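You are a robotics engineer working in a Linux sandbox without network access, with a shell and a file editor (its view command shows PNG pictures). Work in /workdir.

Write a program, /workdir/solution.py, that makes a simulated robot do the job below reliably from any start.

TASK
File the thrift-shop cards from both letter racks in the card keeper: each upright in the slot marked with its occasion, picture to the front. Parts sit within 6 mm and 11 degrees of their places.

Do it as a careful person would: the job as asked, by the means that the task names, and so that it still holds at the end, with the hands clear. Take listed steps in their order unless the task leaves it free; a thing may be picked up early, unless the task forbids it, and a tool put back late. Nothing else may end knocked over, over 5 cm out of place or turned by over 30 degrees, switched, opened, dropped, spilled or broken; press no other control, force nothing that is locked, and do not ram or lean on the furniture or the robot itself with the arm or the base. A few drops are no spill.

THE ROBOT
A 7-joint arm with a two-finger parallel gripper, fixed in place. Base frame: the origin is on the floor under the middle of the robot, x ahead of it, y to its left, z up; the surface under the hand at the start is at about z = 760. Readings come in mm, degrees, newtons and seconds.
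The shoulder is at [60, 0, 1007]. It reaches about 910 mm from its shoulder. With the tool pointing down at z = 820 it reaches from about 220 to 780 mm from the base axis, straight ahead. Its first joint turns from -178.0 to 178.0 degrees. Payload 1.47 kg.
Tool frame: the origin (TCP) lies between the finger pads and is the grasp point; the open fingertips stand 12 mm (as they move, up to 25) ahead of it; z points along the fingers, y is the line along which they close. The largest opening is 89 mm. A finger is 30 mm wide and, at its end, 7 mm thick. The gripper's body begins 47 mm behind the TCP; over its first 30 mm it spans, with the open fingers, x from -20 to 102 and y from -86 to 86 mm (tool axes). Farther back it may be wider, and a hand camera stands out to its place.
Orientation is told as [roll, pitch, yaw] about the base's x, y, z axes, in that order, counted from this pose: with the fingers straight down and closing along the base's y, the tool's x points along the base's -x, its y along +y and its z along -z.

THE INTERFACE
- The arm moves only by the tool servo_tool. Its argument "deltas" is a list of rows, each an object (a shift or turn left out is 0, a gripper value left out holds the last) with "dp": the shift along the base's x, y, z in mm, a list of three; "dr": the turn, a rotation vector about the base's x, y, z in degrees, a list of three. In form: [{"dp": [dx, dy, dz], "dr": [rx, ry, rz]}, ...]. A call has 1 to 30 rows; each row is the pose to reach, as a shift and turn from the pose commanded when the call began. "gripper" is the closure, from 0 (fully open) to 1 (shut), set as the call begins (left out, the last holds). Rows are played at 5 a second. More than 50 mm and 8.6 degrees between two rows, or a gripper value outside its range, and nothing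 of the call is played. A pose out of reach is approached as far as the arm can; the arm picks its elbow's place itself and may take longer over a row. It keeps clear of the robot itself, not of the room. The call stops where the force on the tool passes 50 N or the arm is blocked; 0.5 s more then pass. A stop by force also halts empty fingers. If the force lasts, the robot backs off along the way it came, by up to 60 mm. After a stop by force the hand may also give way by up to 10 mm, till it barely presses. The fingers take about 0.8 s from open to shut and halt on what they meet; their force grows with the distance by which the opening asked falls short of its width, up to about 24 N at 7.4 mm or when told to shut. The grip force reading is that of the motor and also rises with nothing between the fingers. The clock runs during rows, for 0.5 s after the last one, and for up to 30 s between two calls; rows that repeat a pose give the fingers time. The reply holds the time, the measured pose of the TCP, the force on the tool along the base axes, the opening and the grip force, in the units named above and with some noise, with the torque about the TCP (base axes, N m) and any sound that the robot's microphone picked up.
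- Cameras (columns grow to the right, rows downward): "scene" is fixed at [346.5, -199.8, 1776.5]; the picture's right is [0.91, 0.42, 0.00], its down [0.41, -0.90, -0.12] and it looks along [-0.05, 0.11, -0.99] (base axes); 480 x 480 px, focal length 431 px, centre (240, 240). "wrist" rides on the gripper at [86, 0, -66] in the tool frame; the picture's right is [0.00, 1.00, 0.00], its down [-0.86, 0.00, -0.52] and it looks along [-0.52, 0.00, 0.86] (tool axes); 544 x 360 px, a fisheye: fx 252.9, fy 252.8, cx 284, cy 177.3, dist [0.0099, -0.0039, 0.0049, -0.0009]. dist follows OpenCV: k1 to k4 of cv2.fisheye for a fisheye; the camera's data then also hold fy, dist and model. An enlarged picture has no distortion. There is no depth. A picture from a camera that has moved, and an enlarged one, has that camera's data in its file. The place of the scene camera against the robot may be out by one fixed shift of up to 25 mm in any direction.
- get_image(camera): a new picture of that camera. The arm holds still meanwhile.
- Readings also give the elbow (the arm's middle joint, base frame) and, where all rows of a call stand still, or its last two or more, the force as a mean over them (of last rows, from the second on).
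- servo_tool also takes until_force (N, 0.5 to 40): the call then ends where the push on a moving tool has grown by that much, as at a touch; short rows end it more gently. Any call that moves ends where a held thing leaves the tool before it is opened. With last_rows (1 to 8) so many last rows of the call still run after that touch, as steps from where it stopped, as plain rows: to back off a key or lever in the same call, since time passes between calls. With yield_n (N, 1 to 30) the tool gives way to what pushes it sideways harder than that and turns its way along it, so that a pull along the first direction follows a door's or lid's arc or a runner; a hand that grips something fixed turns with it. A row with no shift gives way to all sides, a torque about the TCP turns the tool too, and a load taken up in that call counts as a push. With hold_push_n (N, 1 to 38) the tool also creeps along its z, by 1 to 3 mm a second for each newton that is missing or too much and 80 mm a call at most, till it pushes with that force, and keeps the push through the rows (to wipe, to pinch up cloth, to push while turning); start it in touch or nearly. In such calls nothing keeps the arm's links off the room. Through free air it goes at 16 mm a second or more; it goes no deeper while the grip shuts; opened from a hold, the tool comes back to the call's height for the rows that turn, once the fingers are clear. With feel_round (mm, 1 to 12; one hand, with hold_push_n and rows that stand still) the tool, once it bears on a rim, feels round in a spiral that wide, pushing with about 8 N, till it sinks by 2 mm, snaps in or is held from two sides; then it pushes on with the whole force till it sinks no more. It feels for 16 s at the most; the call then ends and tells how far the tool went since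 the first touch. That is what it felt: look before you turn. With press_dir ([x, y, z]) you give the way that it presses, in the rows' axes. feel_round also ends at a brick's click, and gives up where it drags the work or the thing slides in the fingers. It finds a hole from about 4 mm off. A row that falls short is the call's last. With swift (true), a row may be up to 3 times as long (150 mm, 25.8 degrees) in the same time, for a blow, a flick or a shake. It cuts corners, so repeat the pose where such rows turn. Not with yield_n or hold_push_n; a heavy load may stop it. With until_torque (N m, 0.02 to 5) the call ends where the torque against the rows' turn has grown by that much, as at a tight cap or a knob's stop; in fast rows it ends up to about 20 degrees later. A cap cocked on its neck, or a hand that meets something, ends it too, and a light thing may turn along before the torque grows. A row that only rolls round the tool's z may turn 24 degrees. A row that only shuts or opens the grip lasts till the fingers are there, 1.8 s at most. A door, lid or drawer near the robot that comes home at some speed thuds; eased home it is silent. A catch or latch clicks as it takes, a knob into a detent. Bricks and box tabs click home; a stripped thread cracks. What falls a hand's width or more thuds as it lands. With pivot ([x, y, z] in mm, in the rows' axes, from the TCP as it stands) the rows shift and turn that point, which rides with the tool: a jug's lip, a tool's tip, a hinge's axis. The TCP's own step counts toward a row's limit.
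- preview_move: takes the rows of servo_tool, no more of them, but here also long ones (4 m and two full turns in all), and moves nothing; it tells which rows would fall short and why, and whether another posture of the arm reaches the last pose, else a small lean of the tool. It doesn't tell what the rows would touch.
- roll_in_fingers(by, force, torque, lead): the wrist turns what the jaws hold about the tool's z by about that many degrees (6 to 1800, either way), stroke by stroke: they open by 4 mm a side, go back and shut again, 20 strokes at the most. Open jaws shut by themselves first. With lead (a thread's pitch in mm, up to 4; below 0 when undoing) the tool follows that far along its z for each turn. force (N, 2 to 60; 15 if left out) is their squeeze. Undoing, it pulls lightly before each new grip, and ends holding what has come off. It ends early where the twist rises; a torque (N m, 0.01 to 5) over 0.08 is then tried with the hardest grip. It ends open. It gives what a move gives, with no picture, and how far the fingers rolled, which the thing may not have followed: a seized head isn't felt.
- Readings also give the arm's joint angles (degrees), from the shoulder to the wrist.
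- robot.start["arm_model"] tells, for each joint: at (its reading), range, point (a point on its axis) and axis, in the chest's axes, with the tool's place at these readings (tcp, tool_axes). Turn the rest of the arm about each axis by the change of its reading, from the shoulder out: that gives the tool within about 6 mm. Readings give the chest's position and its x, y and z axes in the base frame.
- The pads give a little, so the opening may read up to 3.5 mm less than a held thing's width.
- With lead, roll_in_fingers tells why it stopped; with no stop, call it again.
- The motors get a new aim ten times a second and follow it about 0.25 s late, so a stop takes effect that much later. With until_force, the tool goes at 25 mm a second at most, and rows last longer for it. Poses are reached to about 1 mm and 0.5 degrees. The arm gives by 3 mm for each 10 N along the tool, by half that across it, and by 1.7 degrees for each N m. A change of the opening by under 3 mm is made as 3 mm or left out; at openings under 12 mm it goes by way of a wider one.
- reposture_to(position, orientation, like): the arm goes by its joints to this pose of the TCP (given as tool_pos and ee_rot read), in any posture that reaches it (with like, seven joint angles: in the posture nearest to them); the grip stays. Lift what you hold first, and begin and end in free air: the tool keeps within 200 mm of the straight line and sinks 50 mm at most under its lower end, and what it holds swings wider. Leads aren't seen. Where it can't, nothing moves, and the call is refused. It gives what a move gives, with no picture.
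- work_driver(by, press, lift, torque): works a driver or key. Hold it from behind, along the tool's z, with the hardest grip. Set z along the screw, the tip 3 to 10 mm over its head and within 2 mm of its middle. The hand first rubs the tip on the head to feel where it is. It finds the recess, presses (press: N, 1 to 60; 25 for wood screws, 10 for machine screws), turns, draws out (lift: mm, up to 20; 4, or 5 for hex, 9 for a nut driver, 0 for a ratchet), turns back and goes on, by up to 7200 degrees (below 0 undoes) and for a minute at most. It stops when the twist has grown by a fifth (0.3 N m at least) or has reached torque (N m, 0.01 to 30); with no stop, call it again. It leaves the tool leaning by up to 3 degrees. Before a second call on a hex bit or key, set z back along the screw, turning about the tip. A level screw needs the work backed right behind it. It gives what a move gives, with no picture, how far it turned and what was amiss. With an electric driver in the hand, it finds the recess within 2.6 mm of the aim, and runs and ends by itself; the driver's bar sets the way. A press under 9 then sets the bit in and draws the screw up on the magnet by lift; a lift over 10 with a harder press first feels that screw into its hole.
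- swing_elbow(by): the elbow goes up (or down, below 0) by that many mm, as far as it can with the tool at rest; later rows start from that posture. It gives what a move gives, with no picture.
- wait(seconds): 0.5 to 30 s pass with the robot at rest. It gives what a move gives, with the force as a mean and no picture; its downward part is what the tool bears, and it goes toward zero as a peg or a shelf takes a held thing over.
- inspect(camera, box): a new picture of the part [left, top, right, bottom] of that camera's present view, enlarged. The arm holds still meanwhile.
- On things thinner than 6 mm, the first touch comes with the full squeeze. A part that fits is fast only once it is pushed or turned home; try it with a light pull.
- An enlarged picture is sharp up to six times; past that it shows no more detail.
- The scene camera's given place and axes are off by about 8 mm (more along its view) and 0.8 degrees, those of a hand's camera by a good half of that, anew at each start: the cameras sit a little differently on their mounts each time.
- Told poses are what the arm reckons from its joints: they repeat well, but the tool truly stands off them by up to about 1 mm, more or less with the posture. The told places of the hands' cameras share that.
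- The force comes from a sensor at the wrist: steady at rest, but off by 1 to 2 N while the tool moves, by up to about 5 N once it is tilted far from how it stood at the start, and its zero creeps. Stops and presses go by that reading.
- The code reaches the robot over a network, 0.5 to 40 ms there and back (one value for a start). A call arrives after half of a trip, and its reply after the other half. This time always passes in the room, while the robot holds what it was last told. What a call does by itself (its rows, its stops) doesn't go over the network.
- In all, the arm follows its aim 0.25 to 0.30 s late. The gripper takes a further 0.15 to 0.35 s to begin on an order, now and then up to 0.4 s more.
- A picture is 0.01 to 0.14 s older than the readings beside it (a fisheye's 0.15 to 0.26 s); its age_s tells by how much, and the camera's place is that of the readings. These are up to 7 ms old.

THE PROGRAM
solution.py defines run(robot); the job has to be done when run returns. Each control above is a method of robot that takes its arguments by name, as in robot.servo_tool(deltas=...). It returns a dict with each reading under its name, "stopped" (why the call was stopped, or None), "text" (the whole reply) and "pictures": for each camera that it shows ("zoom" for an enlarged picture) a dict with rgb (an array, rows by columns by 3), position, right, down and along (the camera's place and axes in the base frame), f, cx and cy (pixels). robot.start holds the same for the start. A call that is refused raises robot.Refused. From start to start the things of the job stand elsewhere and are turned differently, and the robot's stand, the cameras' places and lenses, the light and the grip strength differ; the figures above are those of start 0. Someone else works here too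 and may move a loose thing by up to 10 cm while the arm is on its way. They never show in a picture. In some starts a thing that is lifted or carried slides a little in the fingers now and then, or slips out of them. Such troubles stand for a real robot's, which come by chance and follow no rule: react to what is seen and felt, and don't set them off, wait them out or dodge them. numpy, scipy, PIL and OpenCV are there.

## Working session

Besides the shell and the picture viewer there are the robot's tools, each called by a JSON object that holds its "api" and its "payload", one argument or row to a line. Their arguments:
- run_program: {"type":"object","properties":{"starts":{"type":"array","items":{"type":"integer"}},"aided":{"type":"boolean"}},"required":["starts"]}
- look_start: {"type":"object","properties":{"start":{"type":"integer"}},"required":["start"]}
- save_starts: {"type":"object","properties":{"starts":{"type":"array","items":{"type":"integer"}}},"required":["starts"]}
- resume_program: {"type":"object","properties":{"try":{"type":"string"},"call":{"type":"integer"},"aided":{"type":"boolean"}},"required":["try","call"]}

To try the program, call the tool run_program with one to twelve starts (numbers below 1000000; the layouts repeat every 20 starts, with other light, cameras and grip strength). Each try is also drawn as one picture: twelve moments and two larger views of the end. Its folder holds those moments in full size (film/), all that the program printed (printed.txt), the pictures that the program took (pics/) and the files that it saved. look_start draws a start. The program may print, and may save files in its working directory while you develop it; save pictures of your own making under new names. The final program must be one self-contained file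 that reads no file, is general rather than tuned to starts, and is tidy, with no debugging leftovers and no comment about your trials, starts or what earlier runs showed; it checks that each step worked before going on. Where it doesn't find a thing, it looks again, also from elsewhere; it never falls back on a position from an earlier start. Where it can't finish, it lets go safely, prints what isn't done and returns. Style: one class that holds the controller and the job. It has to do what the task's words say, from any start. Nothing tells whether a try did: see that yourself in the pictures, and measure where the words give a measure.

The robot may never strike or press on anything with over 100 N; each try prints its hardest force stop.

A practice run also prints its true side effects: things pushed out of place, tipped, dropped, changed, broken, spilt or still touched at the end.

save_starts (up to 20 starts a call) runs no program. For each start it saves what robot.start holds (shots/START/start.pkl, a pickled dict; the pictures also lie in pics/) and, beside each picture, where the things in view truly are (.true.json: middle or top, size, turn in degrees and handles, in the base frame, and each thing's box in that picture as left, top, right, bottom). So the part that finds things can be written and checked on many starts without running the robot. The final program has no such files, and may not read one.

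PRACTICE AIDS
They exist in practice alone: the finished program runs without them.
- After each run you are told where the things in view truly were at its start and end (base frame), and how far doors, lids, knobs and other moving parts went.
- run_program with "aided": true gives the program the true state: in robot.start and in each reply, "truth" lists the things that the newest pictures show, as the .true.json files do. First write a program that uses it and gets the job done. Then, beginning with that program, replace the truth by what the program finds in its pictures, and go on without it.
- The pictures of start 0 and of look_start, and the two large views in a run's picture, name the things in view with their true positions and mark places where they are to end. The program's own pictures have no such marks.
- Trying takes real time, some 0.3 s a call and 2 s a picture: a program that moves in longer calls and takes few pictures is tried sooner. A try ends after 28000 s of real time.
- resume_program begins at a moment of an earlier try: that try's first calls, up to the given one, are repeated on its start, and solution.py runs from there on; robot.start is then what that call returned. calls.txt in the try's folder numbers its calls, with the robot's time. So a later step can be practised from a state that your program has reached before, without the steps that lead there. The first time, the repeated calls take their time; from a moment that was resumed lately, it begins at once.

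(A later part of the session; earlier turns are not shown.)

```bash
cd /workdir; sed -n 1,420p dev/main.py
```

```text
"""Files the greeting cards from the letter racks in the card keeper.

The wrist camera is first calibrated on the red arrows of the keeper's labels.
Cards are found by their white edges and named by their faces. Each is pinched
at the top, drawn straight out of its rack and lowered into its slot. A card
that slips is found by its outline and taken up again; where it can't be held
by its top, it is stood on a corner in a free slot and gripped anew.

Poses are 4 x 4 matrices in mm. The axes of a card, a slot or the keeper point
to the back, to the left and up; a card's origin is the middle of its foot.
"""
import itertools

import cv2
import numpy as np
from scipy.optimize import least_squares, linear_sum_assignment
from scipy.spatial.transform import Rotation

CARD_WIDTH, CARD_HEIGHT = 89.0, 127.0
MIDDLE = np.array([0, 0, CARD_HEIGHT / 2])
CORNERS = MIDDLE + np.array([(0, -1, -1), (0, 1, -1), (0, 1, 1), (0, -1, 1)]) * (0, CARD_WIDTH / 2, CARD_HEIGHT / 2)
RIM = np.linspace(CORNERS, np.roll(CORNERS, -1, 0), 14, axis=1)[:, 1:-1]
SHEET = np.linspace(np.linspace(CORNERS[0], CORNERS[1], 23), np.linspace(CORNERS[3], CORNERS[2], 23), 33).reshape(-1, 3)
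FACE = np.array([[(0, left, up) for left in np.arange(-39, 40, 1.5)] for up in np.arange(21, 124, 1.5)])
BACK_MARK = (0, 0, 28)                   # the maker's mark on a card's white back
TITLE_WIDTH, TITLE_HEIGHT, TITLE_DROP = 80, 12, 15   # a title's box; its middle under the top edge
RACK_TOPS = 132.0 + 6.0 * np.arange(6)   # top edges of racked cards, over the table
RACK_PITCH = 30.0
RACK_SEARCH = 190                        # how far about a place a rack is looked for
RACK_PLACES = ((-40, 280), (0, 330), (-60, 420), (120, 300))   # where to look, behind and beside the keeper
RACK_LEAN = 12.0                         # how far a racked card's top leans back
RACK_DEPTH = 22.0                        # how deep a card stands in a rack's slot

TABLE_Z = 760.0
KEEPER_HEIGHT = 32.3                     # the labels over the table
KEEPER_DEPTH = 24.3                      # the labels over a slot's floor
SLOT_LENGTH = 96.0
SLOTS = np.array([[30.0 * row - 75, 52.5 * side, -KEEPER_DEPTH] for side in (1, -1) for row in range(6)])
ARROWS = np.array([[back, np.sign(left) * 106.3, 0] for back, left, _ in SLOTS])
OUTLINE = np.array([[back, left, 0] for back in (-93, 93) for left in (-158, 158)], float)
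STANCES = (0, 45, 60, 72, 108, 120, 135, 180)   # turns in its own plane at which a card can stand in a slot

FULL_OPENING, PICK_OPENING, RELEASE_OPENING = 89.0, 18.0, 13.0
PAD_SIDE, FINGER_TIP = 14.0, 22.5        # tool x of a pad's side, tool z of a finger's end
GRIP_DEPTH = 11.0                        # the TCP under a card's top edge
GRIPS = ((0, 0), (22, 0), (22, 8), (22, 15), (25, 20))   # mm off the middle, degrees of slant
DRAW = 45.0                              # the straight pull that frees a card
CARRY_HEIGHT = RACK_TOPS[-1] + 22        # a carried card's foot over the table
SWING_HEIGHT = CARRY_HEIGHT + 140        # the TCP over the table where a held card can turn freely
REACH = 632.0                            # shoulder to wrist, with a margin
WIDE_VIEWS = ((110, 0), (0, 90), (0, 0), (0, -90), (-70, -70), (-130, 0), (-70, 70))   # behind and beside a place
CLOSE_VIEWS = ((150, 0), (60, 70), (0, -70), (-80, 60), (-150, 0))
TOOL_DOWN = np.diag([-1.0, 1.0, -1.0])
# The hand as prisms open to the back: least x, most x, half width, its growth with the opening, most z.
FINGERS = ((-15, 15, 6.5, 0.5, FINGER_TIP), (-15, 15, 12.5, 0.5, 12), (-15, 15, 19, 0.5, -20))
BODY = ((-8, 8, 38, 0.5, -33), (-8, 8, 53, 0.5, -41), (-30, 30, 53, 0, -46), (-58, 40, 53, 0, -78),
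        (0, 104, 15, 0, -55), (-90, 90, 90, 0, -195))

#TABLES#


class CardFiler:
    """The robot's controller and the job."""

    def __init__(self, robot):
        self.robot = robot
        self.reading = robot.start
        self.aim = self.tool()
        self.shoulder = np.add(robot.start["chest position"], robot.start["arm_model"]["point"][1])
        self.lens = robot.start["pictures"]["wrist"]
        self.mount = np.linalg.inv(self.tool()) @ self.told_pose(self.lens)
        self.mount_error = np.eye(4)
        self.keeper = None
        self.slot_of = {}
        self.racks = {}      # for each side, the seats of its rack's slots
        self.racked = {}     # for each side, the seats that still hold a card
        self.faces = {}
        self.filed = set()

    # ---------------------------------------------------------------- geometry

    @staticmethod
    def pose(position=(0, 0, 0), turn=(0, 0, 0)):
        """A pose from a position and a rotation vector in degrees."""
        matrix = np.eye(4)
        matrix[:3, :3] = Rotation.from_rotvec(turn, degrees=True).as_matrix()
        matrix[:3, 3] = position
        return matrix

    @staticmethod
    def apply(pose, points):
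        return np.asarray(points, float) @ pose[:3, :3].T + pose[:3, 3]

    @staticmethod
    def spread(poses, points):
        """The points at each of many poses."""
        return np.einsum("nij,...j->n...i", poses[:, :3], np.insert(points, 3, 1, axis=-1))

    @staticmethod
    def unit(vectors):
        return vectors / (np.linalg.norm(vectors, axis=-1, keepdims=True) + 1e-9)

    @staticmethod
    def heading(pose):
        return np.degrees(np.arctan2(pose[1, 0], pose[0, 0]))

    def raised(self, pose, by):
        return self.pose((0, 0, by)) @ pose

    def turned(self, pose, pivot, turn):
        return self.pose(pivot, turn) @ self.pose(-np.asarray(pivot)) @ pose

    def bearing(self, pose):
        """The direction from the shoulder to a pose, in degrees."""
        x, y, _ = pose[:3, 3] - self.shoulder
        return np.degrees(np.arctan2(y, x))

    def stretch(self, tool):
        """How far the wrist is from the shoulder at this pose of the tool."""
        flange = self.apply(tool, (0, 0, -247)) - self.shoulder
        along = flange @ tool[:3, 2]
        return np.hypot(along, np.sqrt(max(flange @ flange - along ** 2, 0)) - 76)

    def within_reach(self, tool, pivot):
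        """The pose, leant toward the robot about the pivot as far as the reach needs."""
        x, y, _ = pivot - self.shoulder
        axis = np.array([y, -x, 0]) / np.hypot(x, y)
        for lean in range(60):
            leant = self.turned(tool, pivot, axis * lean)
            if self.stretch(leant) <= REACH:
                break
        return leant

    def grip_pose(self, side, offset=0, slant=0):
        """The tool in a card's axes, with the camera on its left (1) or right (-1)."""
        upright = self.pose((0, side * offset, CARD_HEIGHT - GRIP_DEPTH), (-side * slant, 0, 0))
        upright[:3, :3] = upright[:3, :3] @ [[0, side, 0], [side, 0, 0], [0, 0, -1]]
        return upright

    def at_height(self, pose, over_table):
        return self.raised(pose, self.keeper[2, 3] - KEEPER_HEIGHT + over_table - pose[2, 3])

    # ------------------------------------------------------------------ motion

    def tool(self):
        matrix = self.pose(self.reading["tool_pos"])
        matrix[:3, :3] = Rotation.from_euler("xyz", self.reading["ee_rot"], degrees=True).as_matrix() @ TOOL_DOWN
        return matrix

    def path(self, target, step):
        """Poses from the present aim to the target, turning the way the last joint allows."""
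        start = self.aim
        spin = (self.heading(target) - self.heading(start) + 180) % 360 - 180
        swing = (self.bearing(target) - self.bearing(start) + 180) % 360 - 180
        joint = self.reading["joint angles"][6] + swing - spin
        if abs(joint) > 180:
            spin += 360 * np.sign(joint)
        rest = start[:3, :3].T @ self.pose(turn=(0, 0, -spin))[:3, :3] @ target[:3, :3]
        rest = Rotation.from_matrix(rest).as_rotvec(degrees=True)
        shift = target[:3, 3] - start[:3, 3]
        count = int(np.ceil(max(np.linalg.norm(shift) / step, (abs(spin) + np.linalg.norm(rest)) / 8, 1)))
        poses = []
        for share in np.arange(1, count + 1) / count:
            pose = self.pose(turn=(0, 0, spin * share)) @ start @ self.pose(turn=rest * share)
            pose[:3, 3] = start[:3, 3] + shift * share
            poses.append(pose)
        return poses

    def rows(self, poses):
        return [{"dp": (pose[:3, 3] - self.aim[:3, 3]).tolist(),
                 "dr": Rotation.from_matrix(pose[:3, :3] @ self.aim[:3, :3].T).as_rotvec(degrees=True).tolist()}
                for pose in poses]

    def play(self, poses, **options):
        """Plays poses as rows; tells whether nothing stopped them."""
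        for first in range(0, len(poses), 22):
            chunk = poses[first:first + 22]
            self.reading = self.robot.servo_tool(deltas=self.rows(chunk), **options)
            self.aim = chunk[-1]
            if self.reading["stopped"] or self.distance(self.aim) > 8:
                self.aim = self.tool()
                return False
        return True

    def distance(self, pose):
        """How far the tool is from a pose, at the TCP or at a held card's foot."""
        points = [(0, 0, 0), (CARD_WIDTH / 2, 0, CARD_HEIGHT)]
        return np.linalg.norm(self.apply(pose, points) - self.apply(self.tool(), points), axis=1).max()

    def move(self, target, step=40, **options):
        """Goes straight to a pose and comes to rest; tells whether it got there."""
        for _ in range(3):
            if self.play(self.path(target, step) + [target] * 2, **options):
                if self.distance(target) < 1.5:
                    return True
                self.aim = self.tool()
            elif "force" in (self.reading["stopped"] or "") or "left the tool" in (self.reading["stopped"] or ""):
                return False
            step = min(step, 15)
        return self.distance(target) < 4

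    def travel(self, target, **options):
        """Takes the empty hand to a pose, passing over the cards."""
        if np.linalg.norm(target[:2, 3] - self.aim[:2, 3]) > 90:
            for end in (self.aim, target):
                rise = TABLE_Z + RACK_TOPS[-1] + 60 - end[2, 3]
                if rise > 0:
                    above = self.raised(end, rise)
                    self.move(self.within_reach(above, self.apply(above, (0, 0, FINGER_TIP))))
        return self.move(target, **options)

    def above(self, tool):
        """The pose over this one at which the hand and a card in it can turn freely."""
        high = self.at_height(tool, SWING_HEIGHT)
        return self.within_reach(high, high[:3, 3])

    def reaches(self, *poses):
        """Tells whether the arm can come down from above through these poses."""
        way = self.path(self.above(poses[0]), 40)[::-3][::-1]
        return "would fall short" not in self.robot.preview_move(deltas=self.rows([*way, *poses]))

    def set_opening(self, opening):
        self.play([self.aim] * 4, gripper=1 - opening / FULL_OPENING)

    def holding(self):
        return 0.25 < self.reading["opening"] < 3

    # ----------------------------------------------------------------- pictures

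    @staticmethod
    def told_pose(picture):
        matrix = np.eye(4)
        axes = np.stack([picture["right"], picture["down"], picture["along"]], 1)
        matrix[:3, :3] = Rotation.from_matrix(axes).as_matrix()
        matrix[:3, 3] = picture["position"]
        return matrix

    def view(self, picture, error):
        """A picture with its camera's pose and with maps of its whiteness, unlikeness to wood and slopes."""
        rgb = np.asarray(picture["rgb"], np.float32)
        level = np.log(cv2.GaussianBlur(rgb, (0, 0), 0.6) + 10)
        dy, dx = np.gradient(level, axis=(0, 1))
        slopes = cv2.GaussianBlur(np.dstack([(dx * dx).sum(2), (dx * dy).sum(2), (dy * dy).sum(2)]), (0, 0), 0.8)
        told = self.told_pose(picture)
        return dict(picture, rgb=rgb, level=level, white=level.min(2), cool=level[..., 2] - level[..., 0],
                    slopes=slopes, told=told, pose=told @ error)

    @staticmethod
    def project(view, points):
        local = (np.asarray(points, float) - view["pose"][:3, 3]) @ view["pose"][:3, :3]
        x, y, z = np.moveaxis(local, -1, 0)
        if view.get("model") == "fisheye":
            radius = np.maximum(np.hypot(x, y), 1e-9)
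            angle = np.arctan2(radius, z)
            scale = angle * np.polyval([*view["dist"][::-1], 1], angle ** 2) / radius
        else:
            scale = 1 / np.maximum(z, 1e-3)
        return np.stack([view["cx"] + view["f"] * x * scale, view["cy"] + view.get("fy", view["f"]) * y * scale], -1)

    @staticmethod
    def sample(image, pixels):
        """The image at an array of pixel places; its border lasts outward."""
        count, depth = pixels.size // 2, image.shape[2:]
        grid = np.resize(np.clip(pixels, -9, 9999).astype(np.float32) - 0.5, (count // 1000 + 1, 1000, 2))
        values = cv2.remap(image, grid, None, cv2.INTER_LINEAR, borderMode=cv2.BORDER_REPLICATE)
        return values.reshape(-1, *depth)[:count].reshape(*pixels.shape[:-1], *depth)

    def flatten(self, view, frame, rows, columns, channel="rgb"):
        """The plane z = 0 of a frame as seen in a view: rows along its x, columns along its y."""
        grid = np.stack(np.broadcast_arrays(rows[:, None], columns[None, :], 0), -1)
        return self.sample(view[channel], self.project(view, self.apply(frame, grid)))

    def look(self, points, margin=12):
        """An enlarged wrist picture of these points."""
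        pixels = self.project(dict(self.lens, pose=self.tool() @ self.mount @ self.mount_error), points)
        size = np.array(self.lens["rgb"].shape[1::-1])
        low = np.clip(pixels.min(0) - margin, 0, size - 40)
        high = np.clip(pixels.max(0) + margin, low + 40, size)
        reply = self.robot.inspect(camera="wrist", box=[int(edge) for edge in (*low, *high)])
        return self.view(reply["pictures"]["zoom"], self.mount_error)

    def overlook(self, frame, yaw, height, tilt=0):
        """A tool pose from which the camera, above a frame's origin, has that in clear view."""
        tool = self.pose((0, 0, height), (0, 0, yaw))
        tool[:3, :3] = tool[:3, :3] @ TOOL_DOWN
        tool = tool @ self.pose((0.27 * (height + 66) - 86, 0, 0))
        tool = frame @ self.turned(tool, np.zeros(3), tool[:3, 1] * tilt)
        return self.within_reach(tool, self.apply(tool, (0, 0, FINGER_TIP)))

    # ------------------------------------------------------------------- keeper

    def match_keeper(self, view, centre, headings, span, cell):
        """The best fit of a pale-ended, slotted wooden block: its score and pose."""
        back, left = np.meshgrid(np.arange(-90, 91, cell), np.arange(-156, 157, cell), indexing="ij")
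        wood = (abs(left) < 103).astype(np.float32)
        slot = wood * np.exp(-(((back + 90) % 30 - 15) / 3.5) ** 2) * (abs(left) > 5)
        light = (1 - 0.3 * wood - 0.4 * slot).astype(np.float32)
        axis = np.arange(-span, span + 1, cell, dtype=float)
        best = (-1, None)
        for heading in headings:
            frame = self.pose(centre, (0, 0, heading))
            flat = self.flatten(view, frame, axis, axis)
            total = flat.sum(2) + 30
            score = (cv2.matchTemplate(total, light, cv2.TM_CCOEFF_NORMED)
                     + cv2.matchTemplate((flat[..., 0] - flat[..., 2]) / total, wood, cv2.TM_CCOEFF_NORMED)) / 2
            _, top, _, (column, row) = cv2.minMaxLoc(score)
            if top > best[0]:
                best = (top, frame @ self.pose((axis[row] + 90, axis[column] + 156, 0)))
        return best

    def find_arrows(self, view, keeper, which):
        """Those of the labels' red arrows that show near their places: indices and pixels."""
        axis = np.arange(-11, 11.1, 0.25)
        found, pixels = [], []
        for index in which:
            frame = keeper @ self.pose(ARROWS[index])
            patch = self.flatten(view, frame, axis, axis)
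            paper = patch[patch[..., 2] >= np.percentile(patch[..., 2], 75)].mean(0)
            red = (patch / (paper + 1)) @ np.float32([1, -2, 1])
            _, peak, _, (column, row) = cv2.minMaxLoc(cv2.GaussianBlur(red, (0, 0), 4))
            near = np.hypot(axis[:, None] - axis[row], axis[None, :] - axis[column]) < 5
            weight = np.clip(red - 0.4 * peak, 0, None) * near
            if peak > 0.15 and 8 < np.count_nonzero(weight) / 16 < 45 and max(abs(axis[[row, column]])) < 8.5:
                middle = np.array([weight.sum(1) @ axis, weight.sum(0) @ axis, 0]) / weight.sum()
                found.append(index)
                pixels.append(self.project(view, self.apply(frame, middle)))
        return found, np.reshape(pixels, (-1, 2))

    def sight_keeper(self, guess, yaw, height, tilt=0, shift=0):
        """Looks at the keeper from above: the view, the keeper's seeming pose and its arrows."""
        self.travel(self.overlook(guess @ self.pose((shift, 0, 0)), yaw, height, tilt))
        view = self.look(self.apply(guess, OUTLINE), margin=25)
        _, seen = self.match_keeper(view, guess[:3, 3], self.heading(guess) + np.arange(-6, 6.1, 1.5), 220, 2)
        return (view, seen, *self.find_arrows(view, seen, range(len(ARROWS))))

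    def keeper_guesses(self):
        """Likely poses of the keeper, from the fixed camera and from ever new places of the hand."""
        pictures = self.robot.start["pictures"]
        for bearing in (None, 0, 45, -45, 90):
            if bearing is not None:
                spot = self.pose(turn=(0, 0, bearing)) @ self.pose((450, 0, TABLE_Z))
                self.travel(self.overlook(spot, 180, 360))
                pictures = {name: self.robot.get_image(camera=name)["pictures"][name] for name in pictures}
            matches = [self.match_keeper(self.view(picture, np.eye(4)), (400, 100, TABLE_Z + KEEPER_HEIGHT),
                                         np.arange(-90, 90, 4.5), 750, 3) for picture in pictures.values()]
            for score, pose in sorted(matches, key=lambda match: -match[0]):
                if score > 0.45:
                    facing = np.cos(np.radians(self.heading(pose) - self.bearing(pose))) > 0
                    yield pose if facing else pose @ self.pose(turn=(0, 0, 180))

    def calibrate(self, guess, sights):
        """Fits the keeper's pose and the camera's true mount to the arrows; tells whether they fit."""
        def poses(values):
            return self.pose(values[:3], values[3:6]), guess @ self.pose(values[6:9], (0, 0, values[9]))

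        def misfit(values):
            error, keeper = poses(values)
            arrows = [(self.project(dict(view, pose=view["told"] @ error), self.apply(keeper, ARROWS[found]))
                       - pixels).ravel() for view, _, found, pixels in sights]
            return np.concatenate([*arrows, np.full(16, keeper[2, 3] - KEEPER_HEIGHT - TABLE_Z)])

        fit = least_squares(misfit, np.zeros(10), loss="soft_l1", f_scale=0.5)
        if np.median(abs(fit.fun)) > 1:
            return False
        self.mount_error, self.keeper = poses(fit.x)
        return True

    def label_print(self, view, index):
        """How much ink lies along a label's word, from its first letter to its last."""
        back, left, _ = ARROWS[index]
        frame = self.keeper @ self.pose((back, np.sign(left) * 131.5, 0), (0, 0, 180))
        view = dict(view, pose=view["told"] @ self.mount_error)
        grey = self.flatten(view, frame, np.arange(-9, 9, 0.25), np.arange(-22.5, 22.5, 0.25))[..., 1]
        paper = np.maximum(cv2.blur(cv2.dilate(grey, np.ones((25, 25))), (25, 25)), 1)
        ink = np.clip(0.85 - grey / paper, 0, None)
        rows = np.nonzero(ink.mean(1) >= 0.25 * ink.mean(1).max())[0]
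        word = cv2.resize(ink[rows[0]:rows[-1] + 1], (LABEL_SIZE[1], LABEL_SIZE[0]), interpolation=cv2.INTER_AREA)
        return word / max(word.max(), 1e-6)

    @staticmethod
    def decode(digits, shape):
        return np.array([int(digit, 16) for digit in digits], float).reshape(shape) / 15

    @staticmethod
    def likeness(one, other):
        one, other = one - one.mean(), other - other.mean()
        return (one * other).sum() / (np.linalg.norm(one) * np.linalg.norm(other) + 1e-9)

    def read_labels(self, views):
        """Gives each occasion the slot whose label names it; tells whether all could be read."""
        names = list(LABELS)
        prints = [[self.label_print(view, index) for view in views] for index in range(len(SLOTS))]
        scores = np.array([[max(self.likeness(seen, self.decode(LABELS[name], LABEL_SIZE)) for seen in label)
                            for label in prints] for name in names])
        rows, slots = linear_sum_assignment(-scores)
        self.slot_of = {names[row]: slot for row, slot in zip(rows, slots)}
        return scores[rows, slots].min() > 0.4

    def find_keeper(self):
        """Finds the keeper, calibrates the camera on it and reads its labels."""
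        self.set_opening(FULL_OPENING)
        for guess in self.keeper_guesses():
            turn = 1 if self.reading["joint angles"][6] > 0 else -1
            sights = []
            for yaw, height, tilt, shift in ((90, 270, 0, -70), (90, 190, 0, 60), (180, 200, 0, 0),
                                             (270, 270, 0, -70), (270, 190, 0, 60), (270, 220, 20, 0)):
                sight = self.sight_keeper(guess, turn * yaw, height, tilt, shift)
                if len(sight[2]) >= 6:
                    sights.append(sight)
                    guess = sight[1]
                elif not sights:
                    break
            if len(sights) >= 4 and self.calibrate(guess, sights) and self.read_labels([s[0] for s in sights]):
                return True
        return False

    def check_keeper(self, side):
        """Updates the keeper's pose from the arrows on one side; tells whether they were there."""
        which = np.nonzero(ARROWS[:, 1] * side > 0)[0]
        guess = self.keeper
```

```bash
cd /workdir; sed -n 420,790p dev/main.py
```

```text
        guess = self.keeper
        view = self.look(self.apply(guess, ARROWS[which]), margin=20)
        found, pixels = self.find_arrows(view, guess, which)
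        if len(found) < 5:
            view = self.look(self.apply(guess, 1.6 * OUTLINE))
            _, guess = self.match_keeper(view, guess[:3, 3], self.heading(guess) + np.arange(-30, 31, 1.5), 300, 2)
            found, pixels = self.find_arrows(view, guess, which)
        if len(found) < 5:
            return False

        def shifted(values):
            return guess @ self.pose((values[0], values[1], 0), (0, 0, values[2]))

        fit = least_squares(lambda values: (self.project(view, self.apply(shifted(values), ARROWS[found]))
                                            - pixels).ravel(), np.zeros(3), loss="soft_l1")
        self.keeper = shifted(fit.x)
        return True

    # -------------------------------------------------------------------- cards

    @staticmethod
    def soften(contrast):
        return contrast / (abs(contrast) + 0.15)

    def edge_profile(self, view, starts, ends, count, channel="white"):
        """How much like a card's white edge each line is along its length, from -1 to 1."""
        points = starts[:, None] + np.linspace(0, 1, count)[:, None] * (ends - starts)[:, None]
        pixels = self.project(view, points)
        along = pixels[:, -1] - pixels[:, 0]
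        across = self.unit(along)[:, ::-1] * (1, -1)
        width = np.maximum(1.2 * view["f"] / np.linalg.norm(points - view["pose"][:3, 3], axis=-1), 2)
        middle, one, other = (self.sample(view[channel], pixels + sign * width[..., None] * across[:, None])
                              for sign in (0, 1, -1))
        return (self.soften(middle - one) + self.soften(middle - other)) / 2

    def edge_map(self, flats, angle, back):
        """How well all views agree on a card's top edge at this angle, about a place this far back."""
        square = np.float32([[0, 0], [0, 100], [100, 0]])
        source = self.apply(self.pose(turn=(0, 0, angle)), np.c_[square - RACK_SEARCH + (back, 0), np.zeros(3)])
        warp = cv2.getAffineTransform(np.float32(source[:, 1::-1] + len(flats[0]) // 2), square[:, ::-1].copy())
        scores = []
        for flat in flats:
            image = cv2.warpAffine(flat, warp, (2 * RACK_SEARCH + 1,) * 2, borderMode=cv2.BORDER_REPLICATE)
            image = cv2.blur(image, (5, 1))
            ridge = self.soften(image - np.maximum(np.roll(image, 2, 0), np.roll(image, -2, 0)))
            ridge = cv2.dilate(np.maximum(ridge, 0), np.ones((2, 1)))
            scores.append(cv2.blur(ridge, (int(CARD_WIDTH), 1), borderType=cv2.BORDER_CONSTANT))
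        return cv2.dilate((np.min(scores, 0) + np.mean(scores, 0)) / 2, np.ones((3, 1)))

    def match_rack(self, views, place):
        """The best fit of a rack's stair of top edges: for each step its score and its middle's pose."""
        axis = np.arange(-RACK_SEARCH - 100, RACK_SEARCH + 101, dtype=float)
        levels = [self.at_height(place, top) for top in RACK_TOPS]
        backs = RACK_PITCH * (np.arange(len(levels)) - (len(levels) - 1) / 2)
        flats = [[self.flatten(view, level, axis, axis, "white") for view in views] for level in levels]
        grid = np.concatenate(np.meshgrid(axis[100:-100], axis[100:-100], 0, indexing="ij"), 2)
        best = (-1, [])
        for angle in np.arange(-44, 45, 2.0):
            turn = self.pose(turn=(0, 0, angle))
            maps = np.array([self.edge_map(flat, angle, back) for flat, back in zip(flats, backs)])
            offset = abs(self.apply(np.linalg.inv(self.keeper) @ place @ turn, grid))
            total = np.clip(maps - 0.2, 0, None).sum(0) * ((offset[..., 0] > 150) | (offset[..., 1] > 190))
            row, column = np.unravel_index(np.argmax(total), total.shape)
            if total[row, column] > best[0]:
                middle = turn @ self.pose(grid[row, column] - (0.5, 0, 0))
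                best = (total[row, column], [(score, level @ middle @ self.pose((back, 0, 0)))
                                             for score, level, back in zip(maps[:, row, column], levels, backs)])
        self.note("rack", np.array([score for score, _ in best[1]]), best[1][0][1])
        return best[1]

    def survey(self, place, side):
        """Looks for a rack about a place: for each step, from the front, its score and its card's top edge."""
        level = self.at_height(place, RACK_TOPS.mean())
        views = []
        for shift in (70, -10, -90):
            self.travel(self.overlook(level @ self.pose((shift, 0, 0)), -90 * side, 170), gripper=0.0)
            views.append(self.look(self.apply(level, [(-150, 0, 0), (150, 0, 0), (0, -130, 0), (0, 130, 0)])))
        steps = self.match_rack(views, level)
        if max(score for score, _ in steps) > 0.35:
            self.racks[side] = [top @ self.pose((-RACK_LEAN, 0, -CARD_HEIGHT)) for _, top in steps]
            self.racked[side] = [seat for seat, (score, _) in zip(self.racks[side], steps) if score > 0.2]
        return steps

    def fit_card(self, views, top, side, play):
        """Fits a card's top and near side edge, the last view being edge-on: its pose and each view's scores."""
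        def lines(values):
            back, left, yaw, lean = values.T
            yaw, lean = np.radians(yaw), np.radians(lean)
            middle = np.stack([back, left, 0 * back], 1)
            half = np.stack([-np.sin(yaw), np.cos(yaw), 0 * yaw], 1) * side * CARD_WIDTH / 2
            down = -np.stack([np.sin(lean) * np.cos(yaw), np.sin(lean) * np.sin(yaw), np.cos(lean)], 1)
            ends = (middle - 0.9 * half, middle + 0.9 * half, middle + half + 2 * down, middle + half + 85 * down)
            return [self.apply(top, end) for end in ends]

        def scores(values):
            a, b, c, d = lines(values)
            return np.array([[self.edge_profile(view, a, b, 40).mean(1), self.edge_profile(view, c, d, 40).mean(1)]
                             for view in views])

        best = np.zeros(4)
        for edge, first_view, spans, steps in ((0, 0, (play, 0, 4, 0), (0.4, 1, 0.5, 1)),
                                               (0, -1, (1.5, 0, 1, 0), (0.1, 1, 0.2, 1)),
                                               (1, 0, (0, 10, 0, 8), (1, 0.4, 1, 0.2))):
            axes = [np.arange(-span, span + step / 2, step) for span, step in zip(spans, steps)]
            values = best + np.stack(np.meshgrid(*axes), -1).reshape(-1, 4)
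            best = values[np.argmax(scores(values)[first_view:, edge].sum(0))]
        card = (top @ self.pose((*best[:2], 0), (0, 0, best[2])) @ self.pose(turn=(0, best[3], 0))
                @ self.pose((0, 0, -CARD_HEIGHT)))
        self.note("fit", best, scores(best[None])[..., 0])
        return card, scores(best[None])[..., 0]

    def top_of(self, card):
        return self.pose(self.apply(card, (0, 0, CARD_HEIGHT)), (0, 0, self.heading(card)))

    def read_title(self, view, card):
        """The occasion that a card's title names and how far left the title lies, or None."""
        def letters(image):
            return np.float32(image - cv2.blur(image, (61, 1)))

        frame = card @ self.pose((-0.5, 0, CARD_HEIGHT - TITLE_DROP), (0, 90, 0))
        rows, columns = (np.arange(-half, half, 0.25) + 0.125 for half in (TITLE_HEIGHT / 2 + 4, TITLE_WIDTH / 2 + 10))
        face = np.log(self.flatten(view, frame, rows, -columns) + 10).mean(2)
        face = letters(cv2.GaussianBlur(face, (0, 0), 3.5))
        matches = []
        for name, digits in TITLES.items():
            title = cv2.resize(self.decode(digits, TITLE_SIZE), (4 * TITLE_WIDTH, 4 * TITLE_HEIGHT),
                               interpolation=cv2.INTER_CUBIC)
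            _, score, _, (column, _) = cv2.minMaxLoc(cv2.matchTemplate(face, letters(title), cv2.TM_CCOEFF_NORMED))
            matches.append((score, name, 10 - column / 4))
        (score, name, left), (rival, _, _) = sorted(matches, reverse=True)[:2]
        self.note("title", name, np.array([score, rival, left]))
        return (name, left) if score > max(0.55, rival + 0.08) else None

    def find_pinch(self):
        """Where the held card's white top edge passes between the black fingers, or None."""
        tool = self.tool()
        line = np.linspace(*self.apply(tool, [(PAD_SIDE, 0, FINGER_TIP - 4), (PAD_SIDE, 0, -20)]), 154)
        view = self.look(line, margin=30)
        shifts = np.arange(-2.5, 2.6, 0.1)[:, None, None] * tool[:3, 1]
        white = cv2.blur(self.sample(view["white"], self.project(view, line + shifts)), (1, 7)).max(0)
        drop = np.convolve(white, np.repeat([-1, 1], 4) / 4, "valid")
        self.note("pinch", drop.max())
        return line[np.argmax(drop) + 4] if drop.max() > 0.3 else None

    def find_foot(self, card, side):
        """Where the held card's side edge ends against the keeper's wood, or None."""
        corner = self.apply(card, (0, side * CARD_WIDTH / 2, 0))
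        sight = corner - (self.tool() @ self.mount @ self.mount_error)[:3, 3]
        along = sight * (sight @ card[:3, 2]) / (sight @ sight) - card[:3, 2]
        line = corner + np.linspace(-22, 22, 177)[:, None] * self.unit(along)
        view = self.look(line, margin=15)
        grid = line[:, None] + np.arange(-5, 5.1, 0.15)[:, None] * card[:3, 0]
        cool = cv2.blur(self.sample(view["cool"], self.project(view, grid)), (3, 3))
        cool -= np.percentile(cool, 30, axis=1, keepdims=True)
        peaks = cool[:, 12:-12].max(1)
        level = (np.percentile(peaks[:40], 25) + np.median(peaks[-12:])) / 2
        run = np.cumsum(self.soften(peaks - min(level, 0.22)))
        end = np.argmax(run)
        self.note("foot", run.max(), end, level)
        if run.max() < 5 or not 16 < end < 165:
            return None
        weight = np.clip(cool[end - 12:end].mean(0) - peaks[end - 12:end].mean() / 2, 0, None)[12:-12]
        return weight @ grid[end, 12:-12] / weight.sum(), view

    def measure_hold(self, grip, side):
        """The tool's pose on the held card as the camera shows it, or None."""
        tool = self.tool()
        pinch, foot = self.find_pinch(), self.find_foot(tool @ np.linalg.inv(grip), side)
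        if pinch is None or foot is None:
            return None
        tip, view = foot

        def moved(values):
            slide, twist, skew = values
            return self.pose((0, 0, slide)) @ self.turned(grip, grip[:3, 3], (twist, skew, 0))

        def misfit(values):
            card = tool @ np.linalg.inv(moved(values))
            corner = self.apply(card, (0, side * CARD_WIDTH / 2, 0))
            return [*(self.project(view, corner) - self.project(view, tip)),
                    self.apply(np.linalg.inv(card), pinch)[2] - CARD_HEIGHT]

        fit = least_squares(misfit, np.zeros(3))
        self.note("hold", fit.x)
        return moved(fit.x)

    def note(self, *items):
        pass

    # ------------------------------------------------------------- fallen cards

    def ground(self, points):
        """The height of what lies under each point: table, keeper, racks or the things behind them."""
        blocks = [(self.keeper, OUTLINE[-1, :2]), (self.keeper @ self.pose((440, 0, 90)), (200, 900))]
        blocks += [(self.raised(seat, RACK_DEPTH), (16, 54)) for rack in self.racks.values() for seat in rack]
        heights = [np.where((abs(self.apply(np.linalg.inv(top), points)[..., :2]) < half).all(-1), top[2, 3], TABLE_Z)
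                   for top, half in blocks]
        return np.max(heights, 0)

    def in_view(self, view, points, cards):
        """Which points lie in a view and behind none of these cards."""
        pixels = self.project(view, points)
        seen = ((pixels > 0) & (pixels < view["rgb"].shape[1::-1])).all(-1)
        for card in cards:
            eye, local = (self.apply(np.linalg.inv(card), at) - MIDDLE for at in (view["pose"][:3, 3], points))
            share = eye[0] / (eye[0] - local[..., 0])
            inside = abs(eye + share[..., None] * (local - eye)) < CORNERS[2] - MIDDLE + 1
            seen &= ~((0 < share) & (share < 1.005) & inside.all(-1))
        return seen

    def rate_lines(self, views, lines, cards):
        """How plainly the views show an edge along each row of points, hidden ones left aside."""
        total, clear = 0, lines[..., 2] > self.ground(lines) - 4
        for view in views:
            pixels = self.project(view, lines)
            x, y = np.moveaxis(self.unit(pixels[..., -1:, :] - pixels[..., :1, :]), -1, 0)
            xx, xy, yy = np.moveaxis(self.sample(view["slopes"], pixels), -1, 0)
            across = xx * y * y - 2 * xy * x * y + yy * x * x
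            strength = self.soften(2 * np.sqrt(np.clip(across - 4 * (xx + yy - across), 0, None)))
            total += ((strength - 0.25) * clear * self.in_view(view, lines, cards)).mean(-1)
        return total / len(views)

    def rate_outlines(self, views, poses, cards):
        """How plainly the views show a card's outline at each of many poses."""
        rims = self.spread(poses, RIM)
        return self.rate_lines(views, rims, cards).mean(1) - (rims[..., 2].min((1, 2)) < TABLE_Z - 4)

    @staticmethod
    def pattern(image):
        return cv2.GaussianBlur(image, (0, 0), 1.2) - cv2.GaussianBlur(image, (0, 0), 4)

    def print_on(self, view, card, cards=()):
        """What a view shows printed on a card."""
        points = self.apply(card, FACE)
        seen = self.in_view(view, points, cards) & (points[..., 2] > self.ground(points) - 4)
        return (self.pattern(self.sample(view["level"], self.project(view, points)))
                * cv2.erode(np.float32(seen), np.ones((9, 9)))[..., None])

    def rate_print(self, views, card, name, cards):
        """How well the views show this occasion's face, or a back's mark, on a card."""
        mark = np.dstack([self.pattern(-np.exp(-((FACE - BACK_MARK) ** 2).sum(2) / 8))] * 3)
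        slants = [self.unit(self.apply(np.linalg.inv(card), view["pose"][:3, 3]) - MIDDLE)[0] for view in views]
        scores = [self.likeness(self.print_on(view, card, cards), self.faces[name] if slant < 0 else mark)
                  for view, slant in zip(views, slants)]
        return np.average(scores, weights=np.minimum(np.abs(slants), 0.4) ** 2)

    def segment_rays(self, view):
        """The sight lines to both ends of a view's longest straight segments."""
        greys = [np.uint8(np.clip(60 * view["level"][..., channel] - 120, 0, 255)) for channel in (0, 2)]
        ends = np.concatenate([cv2.createLineSegmentDetector().detect(grey)[0] for grey in greys]).reshape(-1, 2, 2)
        ends = ends[np.argsort(-np.linalg.norm(ends[:, 1] - ends[:, 0], axis=1))[:200]] + 0.5
        return self.unit(np.insert(ends - (view["cx"], view["cy"]), 2, view["f"], axis=2)) @ view["pose"][:3, :3].T

    def find_lines(self, views, cards):
        """Straight edges in space that two views locate and the rest confirm, as pairs of ends."""
        sights = [(view["pose"][:3, 3], self.segment_rays(view)) for view in views]
        found = []
        for index, (eye, rays) in enumerate(sights):
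            eyes = np.concatenate([np.tile(at, (len(seen), 1)) for at, seen in sights[:index] + sights[index + 1:]])
            mates = np.concatenate([seen for _, seen in sights[:index] + sights[index + 1:]])
            normals = np.cross(mates[:, 0], mates[:, 1])
            depths = (normals * (eyes - eye)).sum(1)[:, None] / (np.einsum("aek,bk->abe", rays, normals) + 1e-12)
            ends = eye + depths[..., None] * rays[:, None]
            miss = np.linalg.norm(self.unit(ends.mean(2) - eyes) - mates.mean(1), axis=-1)
            length = np.linalg.norm(ends[:, :, 1] - ends[:, :, 0], axis=-1)
            likely = ((miss < 0.7 * np.linalg.norm(mates[:, 1] - mates[:, 0], axis=1)) & (12 < length) & (length < 135)
                      & (abs(ends[..., 2] - TABLE_Z - 95) < 100).all(-1))
            ends, segments = ends[likely], np.nonzero(likely)[0]
            scores = self.rate_lines(views, np.linspace(ends[:, 0], ends[:, 1], 10, axis=1)[:, 1:-1], cards)
            order = np.argsort(-scores)
            best = order[np.unique(segments[order], return_index=True)[1]]
            found.append(ends[best[scores[best] > 0.06]])
        return np.concatenate(found)

    def corner_poses(self, lines):
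        """The poses of cards that have one of these lines for a side and another for an end."""
        middles, ways = lines.mean(1), self.unit(lines[:, 1] - lines[:, 0])
        side, end = np.nonzero(abs(ways @ ways.T) < 0.07)
        gap = middles[end] - middles[side]
        up, left = (ways[line] * np.sign((gap * ways[line]).sum(1, keepdims=True)) for line in (side, end))
        back = self.unit(np.cross(up, left))
        poses = np.tile(np.eye(4), (len(gap), 1, 1))
        poses[:, :3, :3] = np.stack([back, np.cross(-up, back), -up], 2)
        local = np.einsum("ni,nij->nj", gap, poses[:, :3, :3])
        poses[:, :3, 3] = middles[side] - up * local[:, 2:] + poses[:, :3, 1] * CARD_WIDTH / 2
        return poses[(abs(local) < (2.5, CARD_WIDTH - 5, CARD_HEIGHT - 5)).all(1)]

    def fit_fallen(self, views, card, name, cards):
        """Fits a pose to a card's outline and turns it to suit the print: the pose and both scores."""
        random = np.random.default_rng(0)
        for size in (2.5, 2, 1.5, 1, 0.7, 0.5, 0.3):
            steps = random.normal(0, size, (120, 6)) * (random.random((120, 6)) < 0.6)
            poses = np.array([card] + [card @ self.pose(MIDDLE + step[:3], step[3:]) @ self.pose(-MIDDLE)
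                                       for step in steps])
            scores = self.rate_outlines(views, poses, cards)
            card = poses[np.argmax(scores)]
        poses = [card] + [card @ self.turned(np.eye(4), MIDDLE, turn) for turn in 180 * np.eye(3)]
        prints = [self.rate_print(views, pose, name, cards) for pose in poses]
        self.note("fallen", self.apply(card, MIDDLE), scores.max(), np.array(prints))
        return poses[np.argmax(prints)], scores.max(), max(prints)

    def look_around(self, point, height, points, shifts):
        """Pictures of some points from places about one."""
        back, left, _ = self.apply(np.linalg.inv(self.keeper), point)
        level = self.at_height(self.keeper @ self.pose((back, left, 0)), 70)
        yaw = 90 if self.reading["joint angles"][6] > 0 else -90
        views = []
        for shift in shifts:
            self.travel(self.overlook(level @ self.pose((*shift, 0)), yaw, height), gripper=0.0)
            views.append(self.look(points, margin=8))
        return views

    def standing_cards(self, views):
        """The filed and the racked cards, each at the lean that the views show."""
        cards = []
        for seat in [self.slot(name) for name in self.filed] + sum(self.racked.values(), []):
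            pivot = self.apply(seat, (0, 0, RACK_DEPTH / 2))
            poses = np.array([self.turned(seat, pivot, seat[:3, 1] * lean) for lean in np.arange(-7, 7.1, 0.5)])
            cards.append(poses[np.argmax(self.rate_outlines(views, poses, []))])
        return cards

    def find_fallen(self, name, point):
        """Looks for a card about a point: its pose and those of the standing cards, or None."""
        area = self.apply(self.pose((*point[:2], TABLE_Z + 70), (0, 0, self.heading(self.keeper))),
                          [(back, left, 0) for back in (-150, 150) for left in (-150, 150)])
        views = self.look_around(point, 260, area, WIDE_VIEWS)
        cards = self.standing_cards(views)
        poses = self.corner_poses(self.find_lines(views, cards))
        poses = poses[np.argsort(-self.rate_outlines(views, poses, []))[:3000]]
        taken, fits = [self.apply(card, MIDDLE) for card in cards], []
        for pose in poses[np.argsort(-self.rate_outlines(views, poses, cards))]:
            if len(fits) < 8 and all(np.linalg.norm(self.apply(pose, MIDDLE) - at) > 9 for at in taken):
                taken.append(self.apply(pose, MIDDLE))
                fits.append(self.fit_fallen(views, pose, name, cards))
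        for card, _, _ in sorted(fits, key=lambda fit: -sum(fit[1:]))[:3]:
            close = self.look_around(self.apply(card, MIDDLE), 160, self.apply(card, CORNERS), CLOSE_VIEWS)
            card, outline, match = self.fit_fallen(close, card, name, cards)
            if outline + match > 0.5:
                return card, cards
        return None

    # ----------------------------------------------------------------- planning

    def slot(self, name):
        return self.keeper @ self.pose(SLOTS[self.slot_of[name]])

    def seat_of(self, card):
        """Where a card that leans in a slot would stand upright in its middle; any other stays."""
        corners = self.apply(card, CORNERS)
        if abs(card[2, 0]) > 0.2 or (self.ground(corners) - corners[:, 2]).max() < RACK_DEPTH / 2:
            return card
        normal = self.unit(card[:3, 0] * (1, 1, 0))
        pivot = corners[np.argmin(corners[:, 2])] + self.uphill(card) * RACK_DEPTH / 2
        return self.turned(card, pivot, np.degrees(np.cross(card[:3, 0], normal)))

    def uphill(self, card):
        return self.unit((0, 0, 1) - card[2, 0] * card[:3, 0])

    def astride(self, card, seat, grip):
        """The grip's pose on the seat, shifted to where the card leans."""
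        return self.pose(self.apply(card - seat, grip[:3, 3])) @ seat @ grip

    def choose_grip(self, seat, name, side):
        """The plainest grip with which the arm reaches both the card's seat and its slot, or None."""
        for offset, slant in GRIPS:
            grip = self.grip_pose(side, offset, slant)
            poses = (seat @ self.pose((RACK_LEAN, 0, DRAW)) @ grip, self.raised(self.slot(name), 45) @ grip)
            if max(map(self.stretch, poses)) <= REACH + 6:
                self.note("grip", offset, slant)
                return grip
        return None
```

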